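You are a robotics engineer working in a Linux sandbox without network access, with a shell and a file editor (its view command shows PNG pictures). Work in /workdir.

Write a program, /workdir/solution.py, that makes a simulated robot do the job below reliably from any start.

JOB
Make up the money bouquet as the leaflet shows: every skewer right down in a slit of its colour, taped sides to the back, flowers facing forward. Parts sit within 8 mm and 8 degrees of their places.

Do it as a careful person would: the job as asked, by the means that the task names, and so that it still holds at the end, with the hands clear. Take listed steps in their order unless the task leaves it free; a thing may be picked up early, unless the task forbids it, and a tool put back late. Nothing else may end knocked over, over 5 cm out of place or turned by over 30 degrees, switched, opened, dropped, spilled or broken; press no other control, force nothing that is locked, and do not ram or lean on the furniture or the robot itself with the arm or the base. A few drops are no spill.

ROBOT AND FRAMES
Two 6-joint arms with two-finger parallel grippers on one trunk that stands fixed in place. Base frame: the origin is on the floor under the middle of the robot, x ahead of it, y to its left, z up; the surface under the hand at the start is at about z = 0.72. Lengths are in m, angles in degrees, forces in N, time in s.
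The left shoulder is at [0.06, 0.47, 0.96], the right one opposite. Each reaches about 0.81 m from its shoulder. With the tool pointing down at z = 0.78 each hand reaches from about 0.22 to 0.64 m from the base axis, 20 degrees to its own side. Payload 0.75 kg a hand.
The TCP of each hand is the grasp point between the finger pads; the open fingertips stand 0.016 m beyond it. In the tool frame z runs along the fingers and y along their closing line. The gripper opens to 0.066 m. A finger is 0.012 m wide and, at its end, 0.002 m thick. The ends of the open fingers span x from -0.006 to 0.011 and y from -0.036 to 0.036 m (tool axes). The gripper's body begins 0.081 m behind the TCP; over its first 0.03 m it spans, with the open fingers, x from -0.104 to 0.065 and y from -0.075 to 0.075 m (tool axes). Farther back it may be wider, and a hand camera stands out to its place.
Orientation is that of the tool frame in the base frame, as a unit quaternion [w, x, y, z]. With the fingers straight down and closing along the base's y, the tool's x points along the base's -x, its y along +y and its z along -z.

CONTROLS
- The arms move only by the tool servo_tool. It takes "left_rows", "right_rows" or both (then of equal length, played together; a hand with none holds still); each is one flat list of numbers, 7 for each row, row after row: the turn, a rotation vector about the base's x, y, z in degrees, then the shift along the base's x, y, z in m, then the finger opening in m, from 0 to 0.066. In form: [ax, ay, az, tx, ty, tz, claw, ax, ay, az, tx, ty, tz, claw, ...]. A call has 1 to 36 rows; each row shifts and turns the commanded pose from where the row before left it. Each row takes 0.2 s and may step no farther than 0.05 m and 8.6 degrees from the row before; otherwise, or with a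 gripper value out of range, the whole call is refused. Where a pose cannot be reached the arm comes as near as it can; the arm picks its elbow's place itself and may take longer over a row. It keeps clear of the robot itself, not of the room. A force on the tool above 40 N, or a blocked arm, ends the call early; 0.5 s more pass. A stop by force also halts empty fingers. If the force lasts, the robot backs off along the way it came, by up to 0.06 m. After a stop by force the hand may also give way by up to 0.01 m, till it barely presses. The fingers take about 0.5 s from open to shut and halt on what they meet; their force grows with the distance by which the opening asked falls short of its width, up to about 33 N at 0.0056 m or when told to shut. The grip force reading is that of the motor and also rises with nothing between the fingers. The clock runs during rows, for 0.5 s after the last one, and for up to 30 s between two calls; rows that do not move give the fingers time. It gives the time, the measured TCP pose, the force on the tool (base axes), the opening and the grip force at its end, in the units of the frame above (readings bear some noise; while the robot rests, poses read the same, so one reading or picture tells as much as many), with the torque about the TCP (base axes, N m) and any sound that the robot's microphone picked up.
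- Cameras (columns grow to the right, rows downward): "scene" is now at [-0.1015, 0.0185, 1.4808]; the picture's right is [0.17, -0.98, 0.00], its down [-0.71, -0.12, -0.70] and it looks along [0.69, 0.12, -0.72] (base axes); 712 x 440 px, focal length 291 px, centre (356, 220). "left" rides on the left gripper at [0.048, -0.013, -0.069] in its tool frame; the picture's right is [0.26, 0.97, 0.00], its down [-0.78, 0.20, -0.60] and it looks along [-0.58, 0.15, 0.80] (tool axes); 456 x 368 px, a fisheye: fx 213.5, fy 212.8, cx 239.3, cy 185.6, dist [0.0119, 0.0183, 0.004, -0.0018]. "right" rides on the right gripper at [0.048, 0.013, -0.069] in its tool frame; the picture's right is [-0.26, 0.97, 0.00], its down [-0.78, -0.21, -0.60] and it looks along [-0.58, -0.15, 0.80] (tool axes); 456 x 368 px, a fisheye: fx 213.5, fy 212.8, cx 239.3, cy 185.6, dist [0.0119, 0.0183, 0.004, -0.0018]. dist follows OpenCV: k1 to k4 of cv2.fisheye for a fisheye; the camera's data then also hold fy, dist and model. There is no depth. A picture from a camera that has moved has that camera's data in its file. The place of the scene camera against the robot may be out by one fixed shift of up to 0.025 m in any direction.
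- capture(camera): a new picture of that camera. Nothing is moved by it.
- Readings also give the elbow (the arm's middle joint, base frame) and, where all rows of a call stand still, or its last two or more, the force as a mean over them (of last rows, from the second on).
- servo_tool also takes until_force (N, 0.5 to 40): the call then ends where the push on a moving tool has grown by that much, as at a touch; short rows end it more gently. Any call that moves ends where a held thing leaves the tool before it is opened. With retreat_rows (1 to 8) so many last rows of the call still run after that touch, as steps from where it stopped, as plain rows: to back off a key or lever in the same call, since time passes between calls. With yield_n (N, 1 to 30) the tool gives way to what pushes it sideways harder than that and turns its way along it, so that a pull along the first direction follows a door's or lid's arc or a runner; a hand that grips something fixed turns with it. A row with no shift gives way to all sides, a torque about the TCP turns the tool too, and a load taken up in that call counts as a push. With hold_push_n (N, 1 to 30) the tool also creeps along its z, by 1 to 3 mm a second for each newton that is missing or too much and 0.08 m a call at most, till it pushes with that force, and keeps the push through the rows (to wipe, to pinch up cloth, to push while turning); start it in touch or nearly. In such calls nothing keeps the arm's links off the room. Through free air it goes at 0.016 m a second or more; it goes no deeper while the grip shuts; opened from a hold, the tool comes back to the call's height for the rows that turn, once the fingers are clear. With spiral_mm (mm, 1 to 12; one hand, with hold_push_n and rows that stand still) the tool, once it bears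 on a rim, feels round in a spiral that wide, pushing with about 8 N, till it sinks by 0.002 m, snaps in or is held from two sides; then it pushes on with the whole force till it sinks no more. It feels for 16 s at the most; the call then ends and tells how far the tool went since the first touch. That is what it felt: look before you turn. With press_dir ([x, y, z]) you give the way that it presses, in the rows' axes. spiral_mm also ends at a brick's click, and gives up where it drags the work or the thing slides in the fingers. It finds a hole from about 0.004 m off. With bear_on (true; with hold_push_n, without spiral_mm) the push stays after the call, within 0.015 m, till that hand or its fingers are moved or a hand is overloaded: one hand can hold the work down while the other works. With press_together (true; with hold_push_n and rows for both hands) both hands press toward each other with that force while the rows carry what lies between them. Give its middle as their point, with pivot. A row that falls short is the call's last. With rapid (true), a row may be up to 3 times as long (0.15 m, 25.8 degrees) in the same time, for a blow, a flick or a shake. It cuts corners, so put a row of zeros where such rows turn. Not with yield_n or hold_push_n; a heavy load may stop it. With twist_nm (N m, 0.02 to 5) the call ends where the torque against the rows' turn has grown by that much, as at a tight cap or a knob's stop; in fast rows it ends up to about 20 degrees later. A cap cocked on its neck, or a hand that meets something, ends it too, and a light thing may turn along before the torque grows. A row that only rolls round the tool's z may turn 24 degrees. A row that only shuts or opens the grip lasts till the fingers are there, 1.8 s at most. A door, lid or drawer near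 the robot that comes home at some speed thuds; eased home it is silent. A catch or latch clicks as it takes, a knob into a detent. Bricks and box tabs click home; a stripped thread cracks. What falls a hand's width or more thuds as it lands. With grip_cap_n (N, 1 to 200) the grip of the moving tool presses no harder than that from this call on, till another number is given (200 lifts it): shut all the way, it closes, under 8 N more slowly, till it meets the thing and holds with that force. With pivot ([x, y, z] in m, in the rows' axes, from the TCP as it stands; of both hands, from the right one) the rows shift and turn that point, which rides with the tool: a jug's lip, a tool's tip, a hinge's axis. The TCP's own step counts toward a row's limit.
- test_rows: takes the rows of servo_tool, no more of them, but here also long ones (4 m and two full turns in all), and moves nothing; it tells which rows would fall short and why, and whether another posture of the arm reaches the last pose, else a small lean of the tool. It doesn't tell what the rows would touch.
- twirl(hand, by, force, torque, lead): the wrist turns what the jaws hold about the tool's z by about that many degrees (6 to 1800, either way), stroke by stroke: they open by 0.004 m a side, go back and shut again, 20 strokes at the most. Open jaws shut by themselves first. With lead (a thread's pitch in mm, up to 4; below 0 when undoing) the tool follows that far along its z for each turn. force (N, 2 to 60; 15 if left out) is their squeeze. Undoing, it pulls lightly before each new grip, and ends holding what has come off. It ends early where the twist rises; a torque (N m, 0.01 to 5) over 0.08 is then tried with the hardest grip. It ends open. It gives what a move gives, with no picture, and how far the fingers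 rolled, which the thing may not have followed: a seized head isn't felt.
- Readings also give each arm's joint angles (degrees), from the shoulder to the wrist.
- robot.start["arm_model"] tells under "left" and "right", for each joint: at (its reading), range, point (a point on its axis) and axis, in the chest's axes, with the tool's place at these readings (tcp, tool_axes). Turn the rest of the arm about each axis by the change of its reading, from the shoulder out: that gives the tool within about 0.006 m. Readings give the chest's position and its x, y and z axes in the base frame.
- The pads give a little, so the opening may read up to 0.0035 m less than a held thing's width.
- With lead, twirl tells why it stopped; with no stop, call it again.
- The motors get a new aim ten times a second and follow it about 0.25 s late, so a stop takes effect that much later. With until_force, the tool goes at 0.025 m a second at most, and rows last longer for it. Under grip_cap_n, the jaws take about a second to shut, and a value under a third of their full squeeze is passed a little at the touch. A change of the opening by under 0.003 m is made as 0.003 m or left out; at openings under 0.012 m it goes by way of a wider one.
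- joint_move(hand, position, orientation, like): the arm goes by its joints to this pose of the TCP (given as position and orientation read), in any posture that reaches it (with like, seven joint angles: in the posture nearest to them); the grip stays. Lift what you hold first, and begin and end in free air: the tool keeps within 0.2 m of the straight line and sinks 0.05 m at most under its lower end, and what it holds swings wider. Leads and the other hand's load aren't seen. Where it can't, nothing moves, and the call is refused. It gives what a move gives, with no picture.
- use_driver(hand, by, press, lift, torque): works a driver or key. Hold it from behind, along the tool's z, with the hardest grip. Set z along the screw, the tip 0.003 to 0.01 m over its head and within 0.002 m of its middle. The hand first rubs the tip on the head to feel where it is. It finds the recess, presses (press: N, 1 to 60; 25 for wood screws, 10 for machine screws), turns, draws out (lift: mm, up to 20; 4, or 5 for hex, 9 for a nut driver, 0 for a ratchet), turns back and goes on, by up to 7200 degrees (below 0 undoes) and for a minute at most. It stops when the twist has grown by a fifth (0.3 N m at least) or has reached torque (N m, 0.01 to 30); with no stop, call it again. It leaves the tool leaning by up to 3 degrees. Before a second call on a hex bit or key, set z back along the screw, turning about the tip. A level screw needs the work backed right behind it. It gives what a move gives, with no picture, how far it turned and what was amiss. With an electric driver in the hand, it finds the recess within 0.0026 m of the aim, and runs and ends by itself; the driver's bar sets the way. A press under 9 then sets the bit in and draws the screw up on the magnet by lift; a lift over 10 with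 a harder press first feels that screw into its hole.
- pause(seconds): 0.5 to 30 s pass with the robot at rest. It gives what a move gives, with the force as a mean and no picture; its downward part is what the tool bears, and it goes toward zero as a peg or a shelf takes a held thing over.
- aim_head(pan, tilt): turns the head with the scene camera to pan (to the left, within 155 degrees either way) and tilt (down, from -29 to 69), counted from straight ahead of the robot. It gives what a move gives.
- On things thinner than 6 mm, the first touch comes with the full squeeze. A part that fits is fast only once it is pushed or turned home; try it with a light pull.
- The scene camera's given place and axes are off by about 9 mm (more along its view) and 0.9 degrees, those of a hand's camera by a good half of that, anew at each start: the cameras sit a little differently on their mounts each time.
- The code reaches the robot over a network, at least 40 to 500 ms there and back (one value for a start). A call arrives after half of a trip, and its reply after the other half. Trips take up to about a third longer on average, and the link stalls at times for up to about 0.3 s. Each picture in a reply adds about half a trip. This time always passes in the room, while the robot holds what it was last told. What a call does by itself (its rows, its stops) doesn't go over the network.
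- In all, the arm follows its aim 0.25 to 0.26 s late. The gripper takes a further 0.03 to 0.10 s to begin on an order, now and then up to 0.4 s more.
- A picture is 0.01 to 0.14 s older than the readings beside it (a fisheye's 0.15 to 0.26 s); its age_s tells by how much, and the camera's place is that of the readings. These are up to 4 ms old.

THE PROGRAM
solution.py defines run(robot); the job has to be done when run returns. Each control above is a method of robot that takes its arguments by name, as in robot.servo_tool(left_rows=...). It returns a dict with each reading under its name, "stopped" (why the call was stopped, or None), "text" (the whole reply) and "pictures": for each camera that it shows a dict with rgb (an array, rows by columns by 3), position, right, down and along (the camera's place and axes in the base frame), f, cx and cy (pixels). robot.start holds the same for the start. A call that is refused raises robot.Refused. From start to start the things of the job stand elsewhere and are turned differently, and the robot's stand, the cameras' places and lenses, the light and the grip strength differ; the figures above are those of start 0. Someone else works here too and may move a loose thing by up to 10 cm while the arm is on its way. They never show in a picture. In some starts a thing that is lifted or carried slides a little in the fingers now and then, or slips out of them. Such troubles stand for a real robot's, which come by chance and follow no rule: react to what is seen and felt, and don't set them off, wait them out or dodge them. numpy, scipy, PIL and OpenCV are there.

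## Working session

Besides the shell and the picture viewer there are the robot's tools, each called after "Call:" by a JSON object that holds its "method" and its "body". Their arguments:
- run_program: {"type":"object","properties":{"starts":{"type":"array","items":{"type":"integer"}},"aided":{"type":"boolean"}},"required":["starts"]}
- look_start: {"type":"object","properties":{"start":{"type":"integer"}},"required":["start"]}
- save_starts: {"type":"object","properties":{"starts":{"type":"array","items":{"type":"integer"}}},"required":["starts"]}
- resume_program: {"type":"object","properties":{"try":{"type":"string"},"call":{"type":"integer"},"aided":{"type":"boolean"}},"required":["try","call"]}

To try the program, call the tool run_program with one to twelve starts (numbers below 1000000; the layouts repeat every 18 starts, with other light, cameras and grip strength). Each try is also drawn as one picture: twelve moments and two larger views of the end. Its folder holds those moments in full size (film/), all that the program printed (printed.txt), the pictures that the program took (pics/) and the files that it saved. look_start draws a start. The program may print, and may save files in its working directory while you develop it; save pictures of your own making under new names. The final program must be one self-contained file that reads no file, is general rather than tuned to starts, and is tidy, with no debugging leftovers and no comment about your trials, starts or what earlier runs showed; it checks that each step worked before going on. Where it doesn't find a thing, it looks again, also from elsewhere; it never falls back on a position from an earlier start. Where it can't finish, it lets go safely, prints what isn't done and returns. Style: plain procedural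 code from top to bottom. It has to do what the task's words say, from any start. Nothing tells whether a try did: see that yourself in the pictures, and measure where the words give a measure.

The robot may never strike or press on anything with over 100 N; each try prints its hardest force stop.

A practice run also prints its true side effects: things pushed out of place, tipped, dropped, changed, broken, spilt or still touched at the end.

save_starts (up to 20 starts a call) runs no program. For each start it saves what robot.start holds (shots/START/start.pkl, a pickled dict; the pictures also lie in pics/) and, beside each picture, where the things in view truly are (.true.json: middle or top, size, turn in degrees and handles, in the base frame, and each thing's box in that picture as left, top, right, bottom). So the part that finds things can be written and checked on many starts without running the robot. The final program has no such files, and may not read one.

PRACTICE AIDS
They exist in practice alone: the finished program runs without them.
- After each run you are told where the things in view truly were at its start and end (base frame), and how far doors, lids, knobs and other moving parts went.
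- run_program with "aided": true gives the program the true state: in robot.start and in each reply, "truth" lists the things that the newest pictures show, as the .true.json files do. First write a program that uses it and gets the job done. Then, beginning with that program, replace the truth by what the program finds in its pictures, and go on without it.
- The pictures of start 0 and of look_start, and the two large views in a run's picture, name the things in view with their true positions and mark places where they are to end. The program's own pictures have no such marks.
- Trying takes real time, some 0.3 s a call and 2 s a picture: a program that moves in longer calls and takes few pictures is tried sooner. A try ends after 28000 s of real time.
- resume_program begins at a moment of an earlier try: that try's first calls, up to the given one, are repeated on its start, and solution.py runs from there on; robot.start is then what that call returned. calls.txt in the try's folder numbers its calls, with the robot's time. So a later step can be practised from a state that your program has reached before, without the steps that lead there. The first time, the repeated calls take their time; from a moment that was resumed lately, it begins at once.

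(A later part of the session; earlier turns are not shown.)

```bash
cd /workdir && cat src/h_find.py dev/dbg.py dev/y1.py dev/lg.sh dev/state.py dev/mk.sh
```

```text
# ---------------------------------------------------------------- finding the parts

# Each kind's telling colour (see chroma), its spread, and the stretch of the part that shows it.
TINTS = {'note': (0.22, -0.08, 0.15, 0.15, 0.13, 0.2), 'wafers': (0.12, 1.7, 0.17, 0.8, 0.1, 0.18),
         'crackers': (-0.04, 0.27, 0.2, 0.09, 0.126, 0.163), 'sweet': (0.25, -0.37, 0.14, 0.14, 0.12, 0.145),
         'owl': (-0.08, -0.36, 0.13, 0.14, 0.095, 0.115), 'greeting': (-0.47, -0.33, 0.2, 0.14, 0.085, 0.125),
         'red daisy': (1.05, -0.08, 0.35, 0.22, 0.08, 0.12), 'orange daisy': (0.43, 0.9, 0.16, 0.33, 0.08, 0.12)}
WOOD = (0.34, 0.33, 0.16, 0.14)


def like_tint(pic, colours, tint):
    a, b = chroma(pic, colours)
    return np.float32(np.exp(-((a - tint[0]) / tint[2]) ** 2 - ((b - tint[1]) / tint[3]) ** 2))


def in_frame(pic, points):
    """Which points lie in the picture, and not behind the camera's own fingers."""
    pixels, (rows, columns) = project(pic, points), pic['image'].shape[:2]
    ahead = unit(points - pic['camera'][:3, 3]) @ pic['camera'][:3, 2] > 0.5
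    inside = (pixels > 0).all(-1) & (pixels < (columns - 1, rows - 1)).all(-1)
    return ahead & inside & (sample(pic['open'], pixels) > 0.5)


def table_grid(cell, height, half_width=0.36):
    return apply(W['plate'], level_grid(0.28, half_width, cell) + (0, 0, height))


def wood_map(pictures, grid):
    """How surely a wooden rack stands at the points of a grid at the racks' height."""
    wood, seen = 0, 0.1
    for pic in pictures:
        way, like = grid - pic['camera'][:3, 3], like_tint(pic, pic['image'], WOOD)
        low = grid + UP * (RACK_DROP - TABLE_DROP + 0.003)
        weight = in_frame(pic, grid) * in_frame(pic, low) * np.maximum(-unit(way)[..., 2], 0) * (0.3 / norm(way)) ** 2
        wood = wood + weight * (np.minimum(sample(like, project(pic, grid)), sample(like, project(pic, low))) > 0.15)
        seen = seen + weight
    return wood / seen


def stick_votes(pic, grid):
    """How clearly a picture shows an upright skewer at each point of a grid, and from which way it sees it."""
    like = np.float32(like_stick(pic, pic['image'], 'note'))
    stripes = np.maximum(cv2.GaussianBlur(like, (0, 0), 1.2) - cv2.GaussianBlur(like, (0, 0), 5), 0)
    votes = np.mean([np.minimum(sample(stripes, project(pic, grid + UP * z)) / 0.12, 1) for z in (0.008, 0.017, 0.026)], 0)
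    way = grid - pic['camera'][:3, 3]
    return votes ** 2 * norm(way[..., :2]) / norm(way) * (way @ pic['camera'][:3, 2] > 0), unit(way[..., :2])


def crossing(votes, ways):
    """How strongly votes come from more than one direction."""
    xx, yy, xy = [(votes * ways[..., i] * ways[..., j]).sum(0) for i, j in ((0, 0), (1, 1), (0, 1))]
    return (xx + yy) / 2 - np.hypot((xx - yy) / 2, xy)


def body_match(kind, T, pictures, either_side=False):
    """How well the pictures show a kind's colour where a part at pose T would have it."""
    y, z = np.meshgrid(np.linspace(-0.42, 0.42, 9) * KINDS[kind][3], np.linspace(*TINTS[kind][4:], 9))
    points, shares = apply(T, np.stack([0 * y + STICK_HALF[0] - KINDS[kind][4] / 2, y, z], -1)), [(0, 0.25)]
    for pic in pictures:
        way, seen = points[4, 4] - pic['camera'][:3, 3], in_frame(pic, points)
        facing = abs(unit(way) @ T[:3, 0]) if either_side or kind == 'note' else unit(way) @ T[:3, 0]
        if facing > 0.15 and seen.mean() > 0.3:
            like = like_tint(pic, sample(pic['image'], project(pic, points[seen])), TINTS[kind])
            shares.append((like.mean(), facing * seen.mean() * 0.3 / norm(way)))
    return np.average([share for share, _ in shares], weights=[weight for _, weight in shares])


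def standing_parts(pictures, kinds, taken=()):
    """Kinds and poses of the parts that are seen to stand in the racks, away from places that are taken."""
    grid = table_grid(0.002, -RACK_DROP)
    wood = ndimage.grey_closing(wood_map(pictures, grid[::2, ::2]), 7).repeat(2, 0).repeat(2, 1)[:grid.shape[0], :grid.shape[1]]
    votes, ways = map(np.array, zip(*[stick_votes(pic, grid[wood > 0.15]) for pic in pictures]))
    strength = np.zeros(wood.shape)
    strength[wood > 0.15] = crossing(votes, ways)
    peaks = ((strength == ndimage.maximum_filter(strength, 11)) & (strength > 0.05))[wood > 0.15]
    spots, votes, ways = grid[wood > 0.15][peaks], votes[:, peaks], ways[:, peaks]
    poses = [frame(W['plate'][:3, :3], spot - UP * RACK_DEPTH) for spot in spots]
    match = {kind: np.sqrt([body_match(kind, T, pictures) for T in poses]) for kind in KINDS if 'daisy' not in kind}
    match = {kind: match[kind] - 0.4 * np.max([match[other] for other in match if other != kind], 0) for kind in match}
    kinds, taken, found = list(kinds), list(taken), []
    while kinds and poses:
        for spot in taken:
            votes = votes * (norm((spots - spot)[:, :2]) > 0.04)
        score = np.array([match[kind] for kind in kinds]) * np.clip(crossing(votes, ways) / 0.8, 0, 1) ** 0.3
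        row, best = np.unravel_index(score.argmax(), score.shape)
        if score[row, best] < 0.09:
            break
        found.append((kinds.pop(row), poses[best]))
        taken.append(spots[best])
        aside = ((spots - spots[best])[:, :2] @ ((0, 1), (-1, 0)) @ ways[:, best].T).T
        votes = votes * np.where(abs(aside) < 0.007, 0.4, 1)
    return found


def rack_boxes(pictures, spots):
    """Boxes for the wooden racks in which skewers stand at these places: each grows as long as it meets wood."""
    cell = 0.004
    grid = table_grid(cell, -RACK_DROP)
    wood, flat, boxes = wood_map(pictures, grid), apply(inverse(W['plate']), grid)[..., :2], []
    spots = apply(inverse(W['plate']), np.reshape(spots, (-1, 3)))[:, :2]
    for own in [spots[spots[:, 1] * side > 0] for side in (-1, 1)]:
        if len(own):
            ends = np.array([own.min(0) - 0.012, own.max(0) + 0.012])
            for _, end, axis in product(range(60), (0, 1), (0, 1)):
                strip, step = ends.copy(), (2 * end - 1) * cell
                strip[:, axis] = sorted((ends[end, axis], ends[end, axis] + step))
                inside = ((flat > strip[0]) & (flat <= strip[1])).all(-1)
                if inside.any() and wood[inside].mean() > 0.25:
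                    ends[end, axis] += step
            boxes.append(box(W['plate'], (*ends[0] - 0.002, -0.1), (*ends[1] + 0.002, -RACK_DROP)))
    return boxes


def colour_spots(pictures, kind):
    """Places low over the table where views from several sides show a kind's colour, best first."""
    grid = np.concatenate([table_grid(0.008, z, 0.44).reshape(-1, 3) for z in np.arange(0.008 - TABLE_DROP, 0.03, 0.012)])
    crossing = np.zeros((len(grid), 3, 3))
    for pic in pictures:
        like, way = like_tint(pic, pic['image'], TINTS[kind]), grid - pic['camera'][:3, 3]
        pixels = project(pic, grid)
        size = np.clip(np.log2(0.008 * pic['f'] / norm(way)), 1, 4)
        votes = sum(sample(cv2.GaussianBlur(like, (0, 0), 2 ** k), pixels) * np.maximum(1 - abs(size - k), 0) for k in (1, 2, 3, 4))
        hit = (votes > 0.08) & (way @ pic['camera'][:3, 2] > 0)
        crossing[hit] += votes[hit, None, None] * (np.eye(3) - unit(way[hit])[:, :, None] * unit(way[hit])[:, None])
    score, spots = np.linalg.eigvalsh(crossing)[:, 0], []
    known = [box(W['plate'], (-0.03, -0.05, -0.01), (0.04, 0.05, 0))] + [part_boxes(part['kind'], pose_of(part))[1] for part in W['parts']]
    score[distance(grid, obstacles(known)) < 0.012] = 0
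    while len(spots) < 6 and score.max() > 0.015:
        spots.append((grid[score.argmax()], score.max()))
        score[norm(grid - spots[-1][0]) < 0.05] = 0
    return spots


def stick_match(pictures, kind, poses):
    """How well the best few pictures show a bare skewer where each of some poses would have it."""
    line = poses[:, None, :3, 3] + poses[:, None, :3, 2] * np.linspace(0.004, KINDS[kind][2] - 0.01, 12)[:, None]
    scores = []
    for pic in pictures:
        if ('stripes', kind) not in pic:
            like = np.float32(like_stick(pic, pic['image'], kind))
            pic['stripes', kind] = cv2.dilate(cv2.GaussianBlur(like, (0, 0), 1.5) - cv2.GaussianBlur(like, (0, 0), 9), np.ones((5, 5)))
        scores.append((np.clip(sample(pic['stripes', kind], project(pic, line)), 0, 0.3) * in_frame(pic, line)).mean(1))
    return np.sort(scores, 0)[-3:].mean(0)


def lying_pose(pictures, kind, centre):
    """How well a skewer is seen to run out from a body at centre, and the part's pose, taped side up, that fits best."""
    reach, poses = np.mean(TINTS[kind][4:]), []
    for heading, pitch, height in product(range(0, 360, 3), range(-24, 25, 8), (-0.006, 0.006)):
        T = frame(spin(2, heading) @ spin(1, pitch - 90), centre + UP * height) @ frame(p=(0, 0, -reach))
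        if T[2, 3] > W['plate'][2, 3] - TABLE_DROP - 0.008:
            poses.append(T)
    poses = np.array(poses)
    score = stick_match(pictures, kind, poses) * (1 - 0.3 * abs(poses[:, 2, 2]))
    return score.max(), poses[score.argmax()]


def loose_parts(pictures, kind):
    """Where a part of this kind may lie: how surely it is seen and its pose, best first."""
    options = []
    for spot, strength in colour_spots(pictures, kind) if len(pictures) > 1 else []:
        quality, T = lying_pose(pictures, kind, spot)
        options.append((min(strength / 0.15, 1) ** 0.5 * quality, T))
    return sorted(options, key=first, reverse=True)


def taped_side_seen(pictures, kind, T):
    """How clearly the skewer is seen to run on over the body of a lying part."""
    y, z = np.meshgrid(np.linspace(-0.006, 0.006, 9), KINDS[kind][2] + np.linspace(0.007, 0.018, 6))
    points = apply(T, np.stack([0 * y, y, z], -1))
    return np.median([like_stick(pic, sample(pic['image'], project(pic, points)), kind).mean(0).max()
                      for pic in pictures if in_frame(pic, points).all()] or [0])


def hand_for(spot):
    return 'left' if apply(inverse(W['plate']), spot)[1] > 0 else 'right'


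def views_of(spot, hand, count, near=0.16, far=0.3, spread=0.04, without=None):
    """Pictures of the surroundings of a spot from different sides."""
    pictures, targets = [], spot + spread * np.array([(0, 0, 0), (1, 0, 0), (-1, 0, 0), (0, 1, 0), (0, -1, 0)])
    for _ in range(count):
        earlier = [unit(pic['camera'][:3, 3] - spot) for pic in pictures]
        pic = look(hand, targets, around(spot, near, far),
                   lambda q, eye: (0.6 * effort(hand, q) + 4 * norm(eye - spot)
                                   + 4 * max([unit(eye - spot) @ way - 0.6 for way in earlier] + [0])),
                   surroundings(hand, without=without))
        pictures += [pic] if pic else []
    return pictures


def settle_pose(pictures, kind, T):
    """A lying part's pose, refined on its skewer and with the right side up; None if the pictures do not bear it out."""
    span = bare_span({'kind': kind, 'sunk': 0})
    for reach, swing in ((0.014, 0.3), (0.005, 0.08)):
        sightings = [(pic['camera'][:3, 3], find_stick(pic, T, kind, span, reach, swing)) for pic in pictures]
        sightings = [(eye, ways) for eye, ways in sightings if ways]
        if len(sightings) < 2:
            return None
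        T = fit_stick(kind, T, sightings, reach / 2, swing / 2)[0]
    if body_match(kind, T, pictures, True) < 0.12 * ('daisy' in kind):
        return None
    return T if taped_side_seen(pictures, kind, T) > 0.25 else T @ frame(spin(2, 180))


def look_closer(kind, T):
    """Look at a lying part from near by; it is noted if it is really there."""
    spot = apply(T, (0, 0, 0.07)) + UP * 0.01
    park(OTHER[hand_for(spot)])
    pictures = views_of(spot, hand_for(spot), 3, 0.15, 0.28, 0.035)
    for guess in [T] + [guess for quality, guess in loose_parts(pictures, kind)[:1] if quality > 0.08]:
        T = settle_pose(pictures, kind, guess)
        if T is not None:
            add_part(kind, T, 0)
            return True
    return False


def missing_kinds():
    kinds = ['note'] * 4 + list(KINDS)
    for part in W['parts']:
        kinds.remove(part['kind'])
    return kinds


def note_standing(pictures):
    kinds = [kind for kind in missing_kinds() if 'daisy' not in kind]
    for kind, T in standing_parts(pictures, kinds, [part['pose'][:3, 3] for part in W['parts']]):
        add_part(kind, T, RACK_DEPTH)


NOOKS = [(-0.15, 0.1), (0.17, 0.17), (0.02, 0.15), (0.17, 0.29), (-0.1, 0.28), (0.03, 0.28)]


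def search(kind, pictures):
    """Find a part of this kind: in the pictures given, else by looking into one nook of the table after another."""
    count, nooks = missing_kinds().count(kind), [(x, side * y, 0.02 - TABLE_DROP) for side in (-1, 1) for x, y in NOOKS]
    pictures, tried = list(pictures), []
    for nook in [None] + nooks:
        if nook:
            spot = apply(W['plate'], nook)
            park(OTHER[hand_for(spot)])
            pictures += views_of(spot, hand_for(spot), 2, 0.2, 0.35, 0.05)
        if pictures and 'daisy' not in kind:
            note_standing(pictures)
        if missing_kinds().count(kind) < count:
            return
        for quality, T in loose_parts(pictures, kind)[:2]:
            if quality > 0.1 and sum(norm(apply(T, (0, 0, 0.1)) - spot) < 0.03 for spot in tried) < 2:
                tried.append(apply(T, (0, 0, 0.1)))
                if look_closer(kind, T):
                    return
    raise Trouble('the %s is nowhere to be seen' % kind)


def survey(pictures):
    """Find the racks and all the parts."""
    pictures += survey_pictures()
    note_standing(pictures)
    beside = [box(W['plate'], (-0.25, 0.37, -0.1), (0.3, 1, 0.06))]
    W['racks'] = rack_boxes(pictures, [part['pose'][:3, 3] for part in W['parts']]) + beside
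    for kind in missing_kinds():
        if kind in missing_kinds():
            search(kind, pictures)


def find_in_hand(part):
    """Look for a held part that may have swung or slid in the fingers; False if it is not there."""
    hand, pinch = part['hand'], frame(p=(0, 0, 0.005))
    pictures = [picture(hand)] + views_of(apply(tool(hand), pinch[:3, 3]), OTHER[hand], 3, 0.22, 0.34, 0.05, part)
    holds = [pinch @ frame(spin(1, angle)) @ inverse(pinch) @ raised(part['hold'], slide)
             for angle in range(-180, 180, 2) for slide in (0, -0.015, 0.015)]
    poses = tool(hand) @ np.array(holds)
    score = stick_match(pictures, part['kind'], poses)
    best = max(np.argsort(-score)[:40], key=lambda i: score[i] * body_match(part['kind'], poses[i], pictures, True) ** 0.25)
    part['hold'] = holds[best]
    return score[best] > 0.04 and examine(part, OTHER[hand], 0.007, 0.05)


# ---- development wrappers
import builtins, pickle, time, copy
np.set_printoptions(precision=1, suppress=True, linewidth=200)
LAST={}; T0=time.time(); LIMIT=1e9
LOGF=open('log.txt','w'); REC=[]
def log(*a): builtins.print(*a,file=LOGF,flush=True)
def print(*a): log('!!',*a,'t',W['reply']['time'],'pic',npic()-1,'call',LAST.get('calls'))
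def npic(): return sum(r[0]=='pic' for r in REC)
class Enough(Exception): pass
_follow=follow
def follow(hand,path,step=0.03,**o):
    b=joints(hand); ok=_follow(hand,path,step,**o); r=W['reply']
    REC.append(('move',hand,b,path[-1],W['command'][hand],W['motors'][hand],W['way'][hand].copy(),W['offset'][hand].copy(),r[hand+'_force'],r[hand+'_torque'],ok))
    T=forward(hand,path[-1])
    if W.get('verbose',0) or not ok: log('  mv',hand[0],'t',r['time'],'to',T[:3,3]*1000,'err',(tool(hand)[:3,3]-T[:3,3])*1000,np.degrees(rotvec(tool(hand)[:3,:3]@T[:3,:3].T)),'F',r[hand+'_force'],'w',r[hand+'_opening'],'' if ok else 'STOP')
    return ok
_picture=picture
def picture(name):
    p=_picture(name); p['index']=npic()
    REC.append(('pic',name,p['camera'].copy(),{h:tool(h) for h in HANDS},dict(claws={h:W['reply'][h+'_opening'] for h in HANDS},motors={h:W['motors'][h].copy() for h in HANDS},truth=LAST.get('truth'),parts=copy.deepcopy(W.get('parts')),plate=W.get('plate'),time=W['reply']['time'],call=LAST['calls'])))
    return p
def dump(): pickle.dump((REC,{k:v for k,v in W.items() if k not in('robot','reply','grasps')}),open('rec.pkl','wb'))
class Spy:
    def __init__(s,r): s.r=r; s.start=r.start; s.Refused=r.Refused
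    def call(s,k,a):
        if time.time()-T0>LIMIT: raise Enough()
        try: return getattr(s.r,k)(**a)
        except s.Refused as e: log('REFUSED',k,str(e)[:300]); raise
    def __getattr__(s,k):
        def f(**a):
            r=s.call(k,a); LAST['calls']=LAST.get('calls',0)+1
            if k=='capture':
                LAST['truth']=r.get('truth')
                for t in LAST['truth'] or []:
                    if t['name'].startswith('wrapped'): LAST.setdefault('foot',t['centre'])
            if r.get('sound'): log('SOUND',r.get('time'),r['sound'],'call',LAST['calls'])
            if r.get('stopped') or any('out of reach' in x for x in r): log('STOPPED',r.get('time'),k,r.get('stopped'),[r[x] for x in r if 'out of reach' in x],'call',LAST['calls'])
            return r
        return f
real_run=run
def run(robot):
    try: experiment(Spy(robot))
    except Enough: log('time limit')
    except Exception:
        import traceback; log(traceback.format_exc())
    finally: checkpoint('end'); dump()
NAMES={'banknote':'note','yellow w':'wafers','green cr':'crackers','purple sweet on':'sweet','black ow':'owl','blue gre':'greeting','red silk':'red daisy','orange s':'orange daisy'}
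def kind_of(t): return next((v for k,v in NAMES.items() if t['name'].startswith(k) and 'carton' not in t['name']),None)
def frame_off():
    f=LAST.get('foot'); return W['plate'][:3,3]-(f[0]-0.049,f[1],0.797) if f is not None else np.zeros(3)
def middle(kind): _,L,b,w,th=KINDS[kind]; return np.array((0.0012-th/2,0,L/2))
def nearest_truth(part):
    tr=[t for t in (LAST.get('truth') or []) if kind_of(t)==part['kind']]; c=apply(pose_of(part),middle(part['kind']))
    return min(tr,key=lambda t:norm(t['centre']-c),default=None)
def vs_truth(part):
    t=nearest_truth(part); T=pose_of(part)
    if not t: return 'no truth'
    return 'true-est %s tilt %d/%.0f yaw %d'%((t['centre']+frame_off()-apply(T,middle(part['kind'])))*1000,t['tilt'],np.degrees(np.arccos(T[2,2])),t['yaw'])
def true_in_slit(part,slit):
    t=nearest_truth(part)
    return 'TRUE %s tilt %d/%.0f'%((apply(inverse(slit_frame(slit)),t['centre']+frame_off())-middle(part['kind']))*1000,t['tilt'],np.degrees(np.arccos(slit_frame(slit)[2,2]))) if t else ''
def gname(g):
    G=g['G']; z=G[:3,2]
    return '%s(s%.0f,%s%.0f,%s)'%(g['style'],g['height']*1000,'p' if g['style']!='face' else 'a',np.degrees(np.arctan2(-z[2],z[0] if g['style']!='face' else z[1])),'u' if G[2,0]<0 else 'f')
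def checkpoint(tag=''):
    n=LAST.get('calls',0); REC.append(('check',n,copy.deepcopy({k:v for k,v in W.items() if k not in('robot','reply','grasps')}),copy.deepcopy(LAST.get('foot')))); log('CHECK',n,tag,'t',W['reply']['time'],'real %.0f cpu %.0f'%(time.time()-T0,time.process_time()),'pic',npic())
def wrap(name,after=None,before=None):
    f=globals()[name]
    def g(*a,**k):
        if before: before(*a,**k)
        r=f(*a,**k)
        if after: after(r,*a,**k)
        return r
    globals()[name]=g
wrap('find_stick',lambda r,pic,T,kind,span,reach,swing: REC.append(('find',pic['index'],pic['camera'].copy(),T.copy(),kind,span,reach,swing,r)) or FITS.append('' if r else '%dx'%pic['index']))
FITS=[]
def after_fit(r,kind,T,s,*a):
    d=gap(T,r[0]); LAST['fit']='rot %s tip %s sd %.1f %.1f %s'%(np.degrees(d[:2]),d[3:]*1000,r[1]*1000,r[2]*1000,''.join(str(len(ways)) for _,ways in s))
wrap('fit_stick',after_fit)
def fresh_fit(*a,**k): FITS.clear(); LAST['fit']=''; LAST['p0']=npic()
wrap('examine',lambda r,part,hand,*a,**k: log('  examine',hand[0],r,'pic %d-%d'%(LAST['p0'],npic()-1),*filter(None,FITS),LAST['fit'],vs_truth(part)),fresh_fit)
wrap('glance',lambda r,part,hand,*a,**k: log('  glance',hand[0],r,'pic',npic()-1,LAST['fit'],vs_truth(part)),fresh_fit)
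wrap('seen_depth',lambda r,part,hand: log('  depth',hand[0],r and round(r*1000,1),'pic',npic()-1,LAST['fit'],true_in_slit(part,part['slit'])),fresh_fit)
wrap('grip',lambda r,hand,o,**k: o<0.001 and not k and log('  grip',hand[0],r,W['reply'][hand+'_gripper_force']))
TIPS=[]
wrap('tip_in',lambda r,slit,part: TIPS.append(r*1000))
wrap('enter',lambda r,part,slit,aside: log('  enter',r,*TIPS,'lag %.0f'%(part['lag']*1000),'call',LAST['calls']),lambda *a: TIPS.clear())
wrap('in_mouth',lambda r,part,slit: log('  in_mouth',r,true_in_slit(part,slit)))
wrap('push',lambda r,part,slit,depth,*a: log('  push to %.0f:'%(depth*1000),np.array([-t[2] for t in TIPS[1:-1]])),lambda *a: TIPS.clear())
wrap('home_in',lambda r,hand,*a,**k: norm(r)>0.002 and log('  home',hand[0],r*1000))
wrap('best_pick',lambda r,part,slit,ins: log(' PICK',part['kind'],r and (r[1],round(r[0],1),' > '.join(map(gname,r[2])))))
wrap('pass_on',None,lambda part,takes: log(' PASS',part['hand'][0],gname(as_held(part)),'>',gname(takes),'call',LAST['calls']))
wrap('put_in',None,lambda part,slit: log(' PUT',part['hand'][0],gname(as_held(part)),'call',LAST['calls']))
wrap('take',None,lambda part,hand,grasp,lightly=False: lightly and log(' PRESS',hand[0],gname(grasp),'call',LAST['calls']))
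wrap('find_in_hand',lambda r,part: log('  find_in_hand',r,vs_truth(part)))
wrap('loose_parts',lambda r,pics,kind: log('  loose',kind,len(pics),*['%.2f %s'%(q,(apply(T,(0,0,0.1))-W['plate'][:3,3])*1000) for q,T in r[:2]],'pic',npic()-1))
wrap('settle_pose',lambda r,pics,kind,T: log('  settle',r is not None and ('down' if r[2,0]>0 else 'UP','tape %.2f body %.2f'%(taped_side_seen(pics,kind,r),body_match(kind,r,pics,True)),vs_truth(dict(kind=kind,hand=None,pose=r)))))
wrap('add_part',lambda r,kind,T,sunk: log('  add',kind,(T[:3,3]-W['plate'][:3,3])*1000))
wrap('survey',lambda r,p: log('racks',*[np.r_[apply(inverse(W['plate']),T[:3,3])-h,apply(inverse(W['plate']),T[:3,3])+h][[0,1,3,4]]*1000 for T,h in W['racks'][:-1]]),lambda p: log('plate',W['plate'][:3,3]*1000,'off',frame_off()*1000,len(p),'offsets',*[np.degrees(W['offset'][h]) for h in HANDS]))
wrap('fill',lambda r,slit: log('SLIT',slit,'done' if r else 'FAILED'),lambda slit: checkpoint('slit %d'%slit))
_by=by_joints
def by_joints(hand,q):
    b=joints(hand); t=W['reply']['time']; ok=_by(hand,q)
    if not ok or abs(joints(hand)-q).max()>0.04: log('  jm',hand[0],ok,'%.1fs'%(W['reply']['time']-t),np.degrees(q-b),'err',np.degrees(joints(hand)-q),W['reply']['stopped'])
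    return ok
LIMIT=2400
def experiment(robot):
    wake(robot); W['grasps']={kind:grasps(kind) for kind in KINDS}; prepare()
    for slit in range(12):
        if not fill(slit) and any(map(held,HANDS)): return
    for hand in HANDS: park(hand)
    picture('scene')
#!/bin/bash
# lg.sh RUN from to : log between slits, shortened
awk -v a="slit $2 t" -v b="slit $3 t" 'index($0,"CHECK")&&index($0,b){exit} index($0,"CHECK")&&index($0,a){p=1} p' /workdir/runs/$1/log.txt | grep -v "^  jm\|^  add" | sed 's/np.float64//; s/true-est/Δ/; s/\[ */[/g; s/  */ /g; s/; the commanded pose is now the measured one//' | uniq | cut -c1-${4:-200}
"""state.py RUN [checkpoint index] -> dev/st.py with the embedded state"""
import sys,pickle,base64,glob,zlib
run=glob.glob(f'/workdir/runs/{sys.argv[1]}*')[0]; REC,w=pickle.load(open(run+'/rec.pkl','rb'))
if len(sys.argv)>2:
    c=[r for r in REC if r[0]=='check' and r[1]==int(sys.argv[2])][-1]; w=c[2]
else: w={k:w[k] for k in ('offset','mount_error','plate','whites','views')}
open('/workdir/dev/st.py','w').write('import base64,zlib\nSTATE=pickle.loads(zlib.decompress(base64.b64decode(%r)))\n'%base64.b64encode(zlib.compress(pickle.dumps(w))))
#!/bin/bash
cd /workdir; cat src/*.py dev/dbg.py "$@" > solution.py; python3 -m py_compile solution.py
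```

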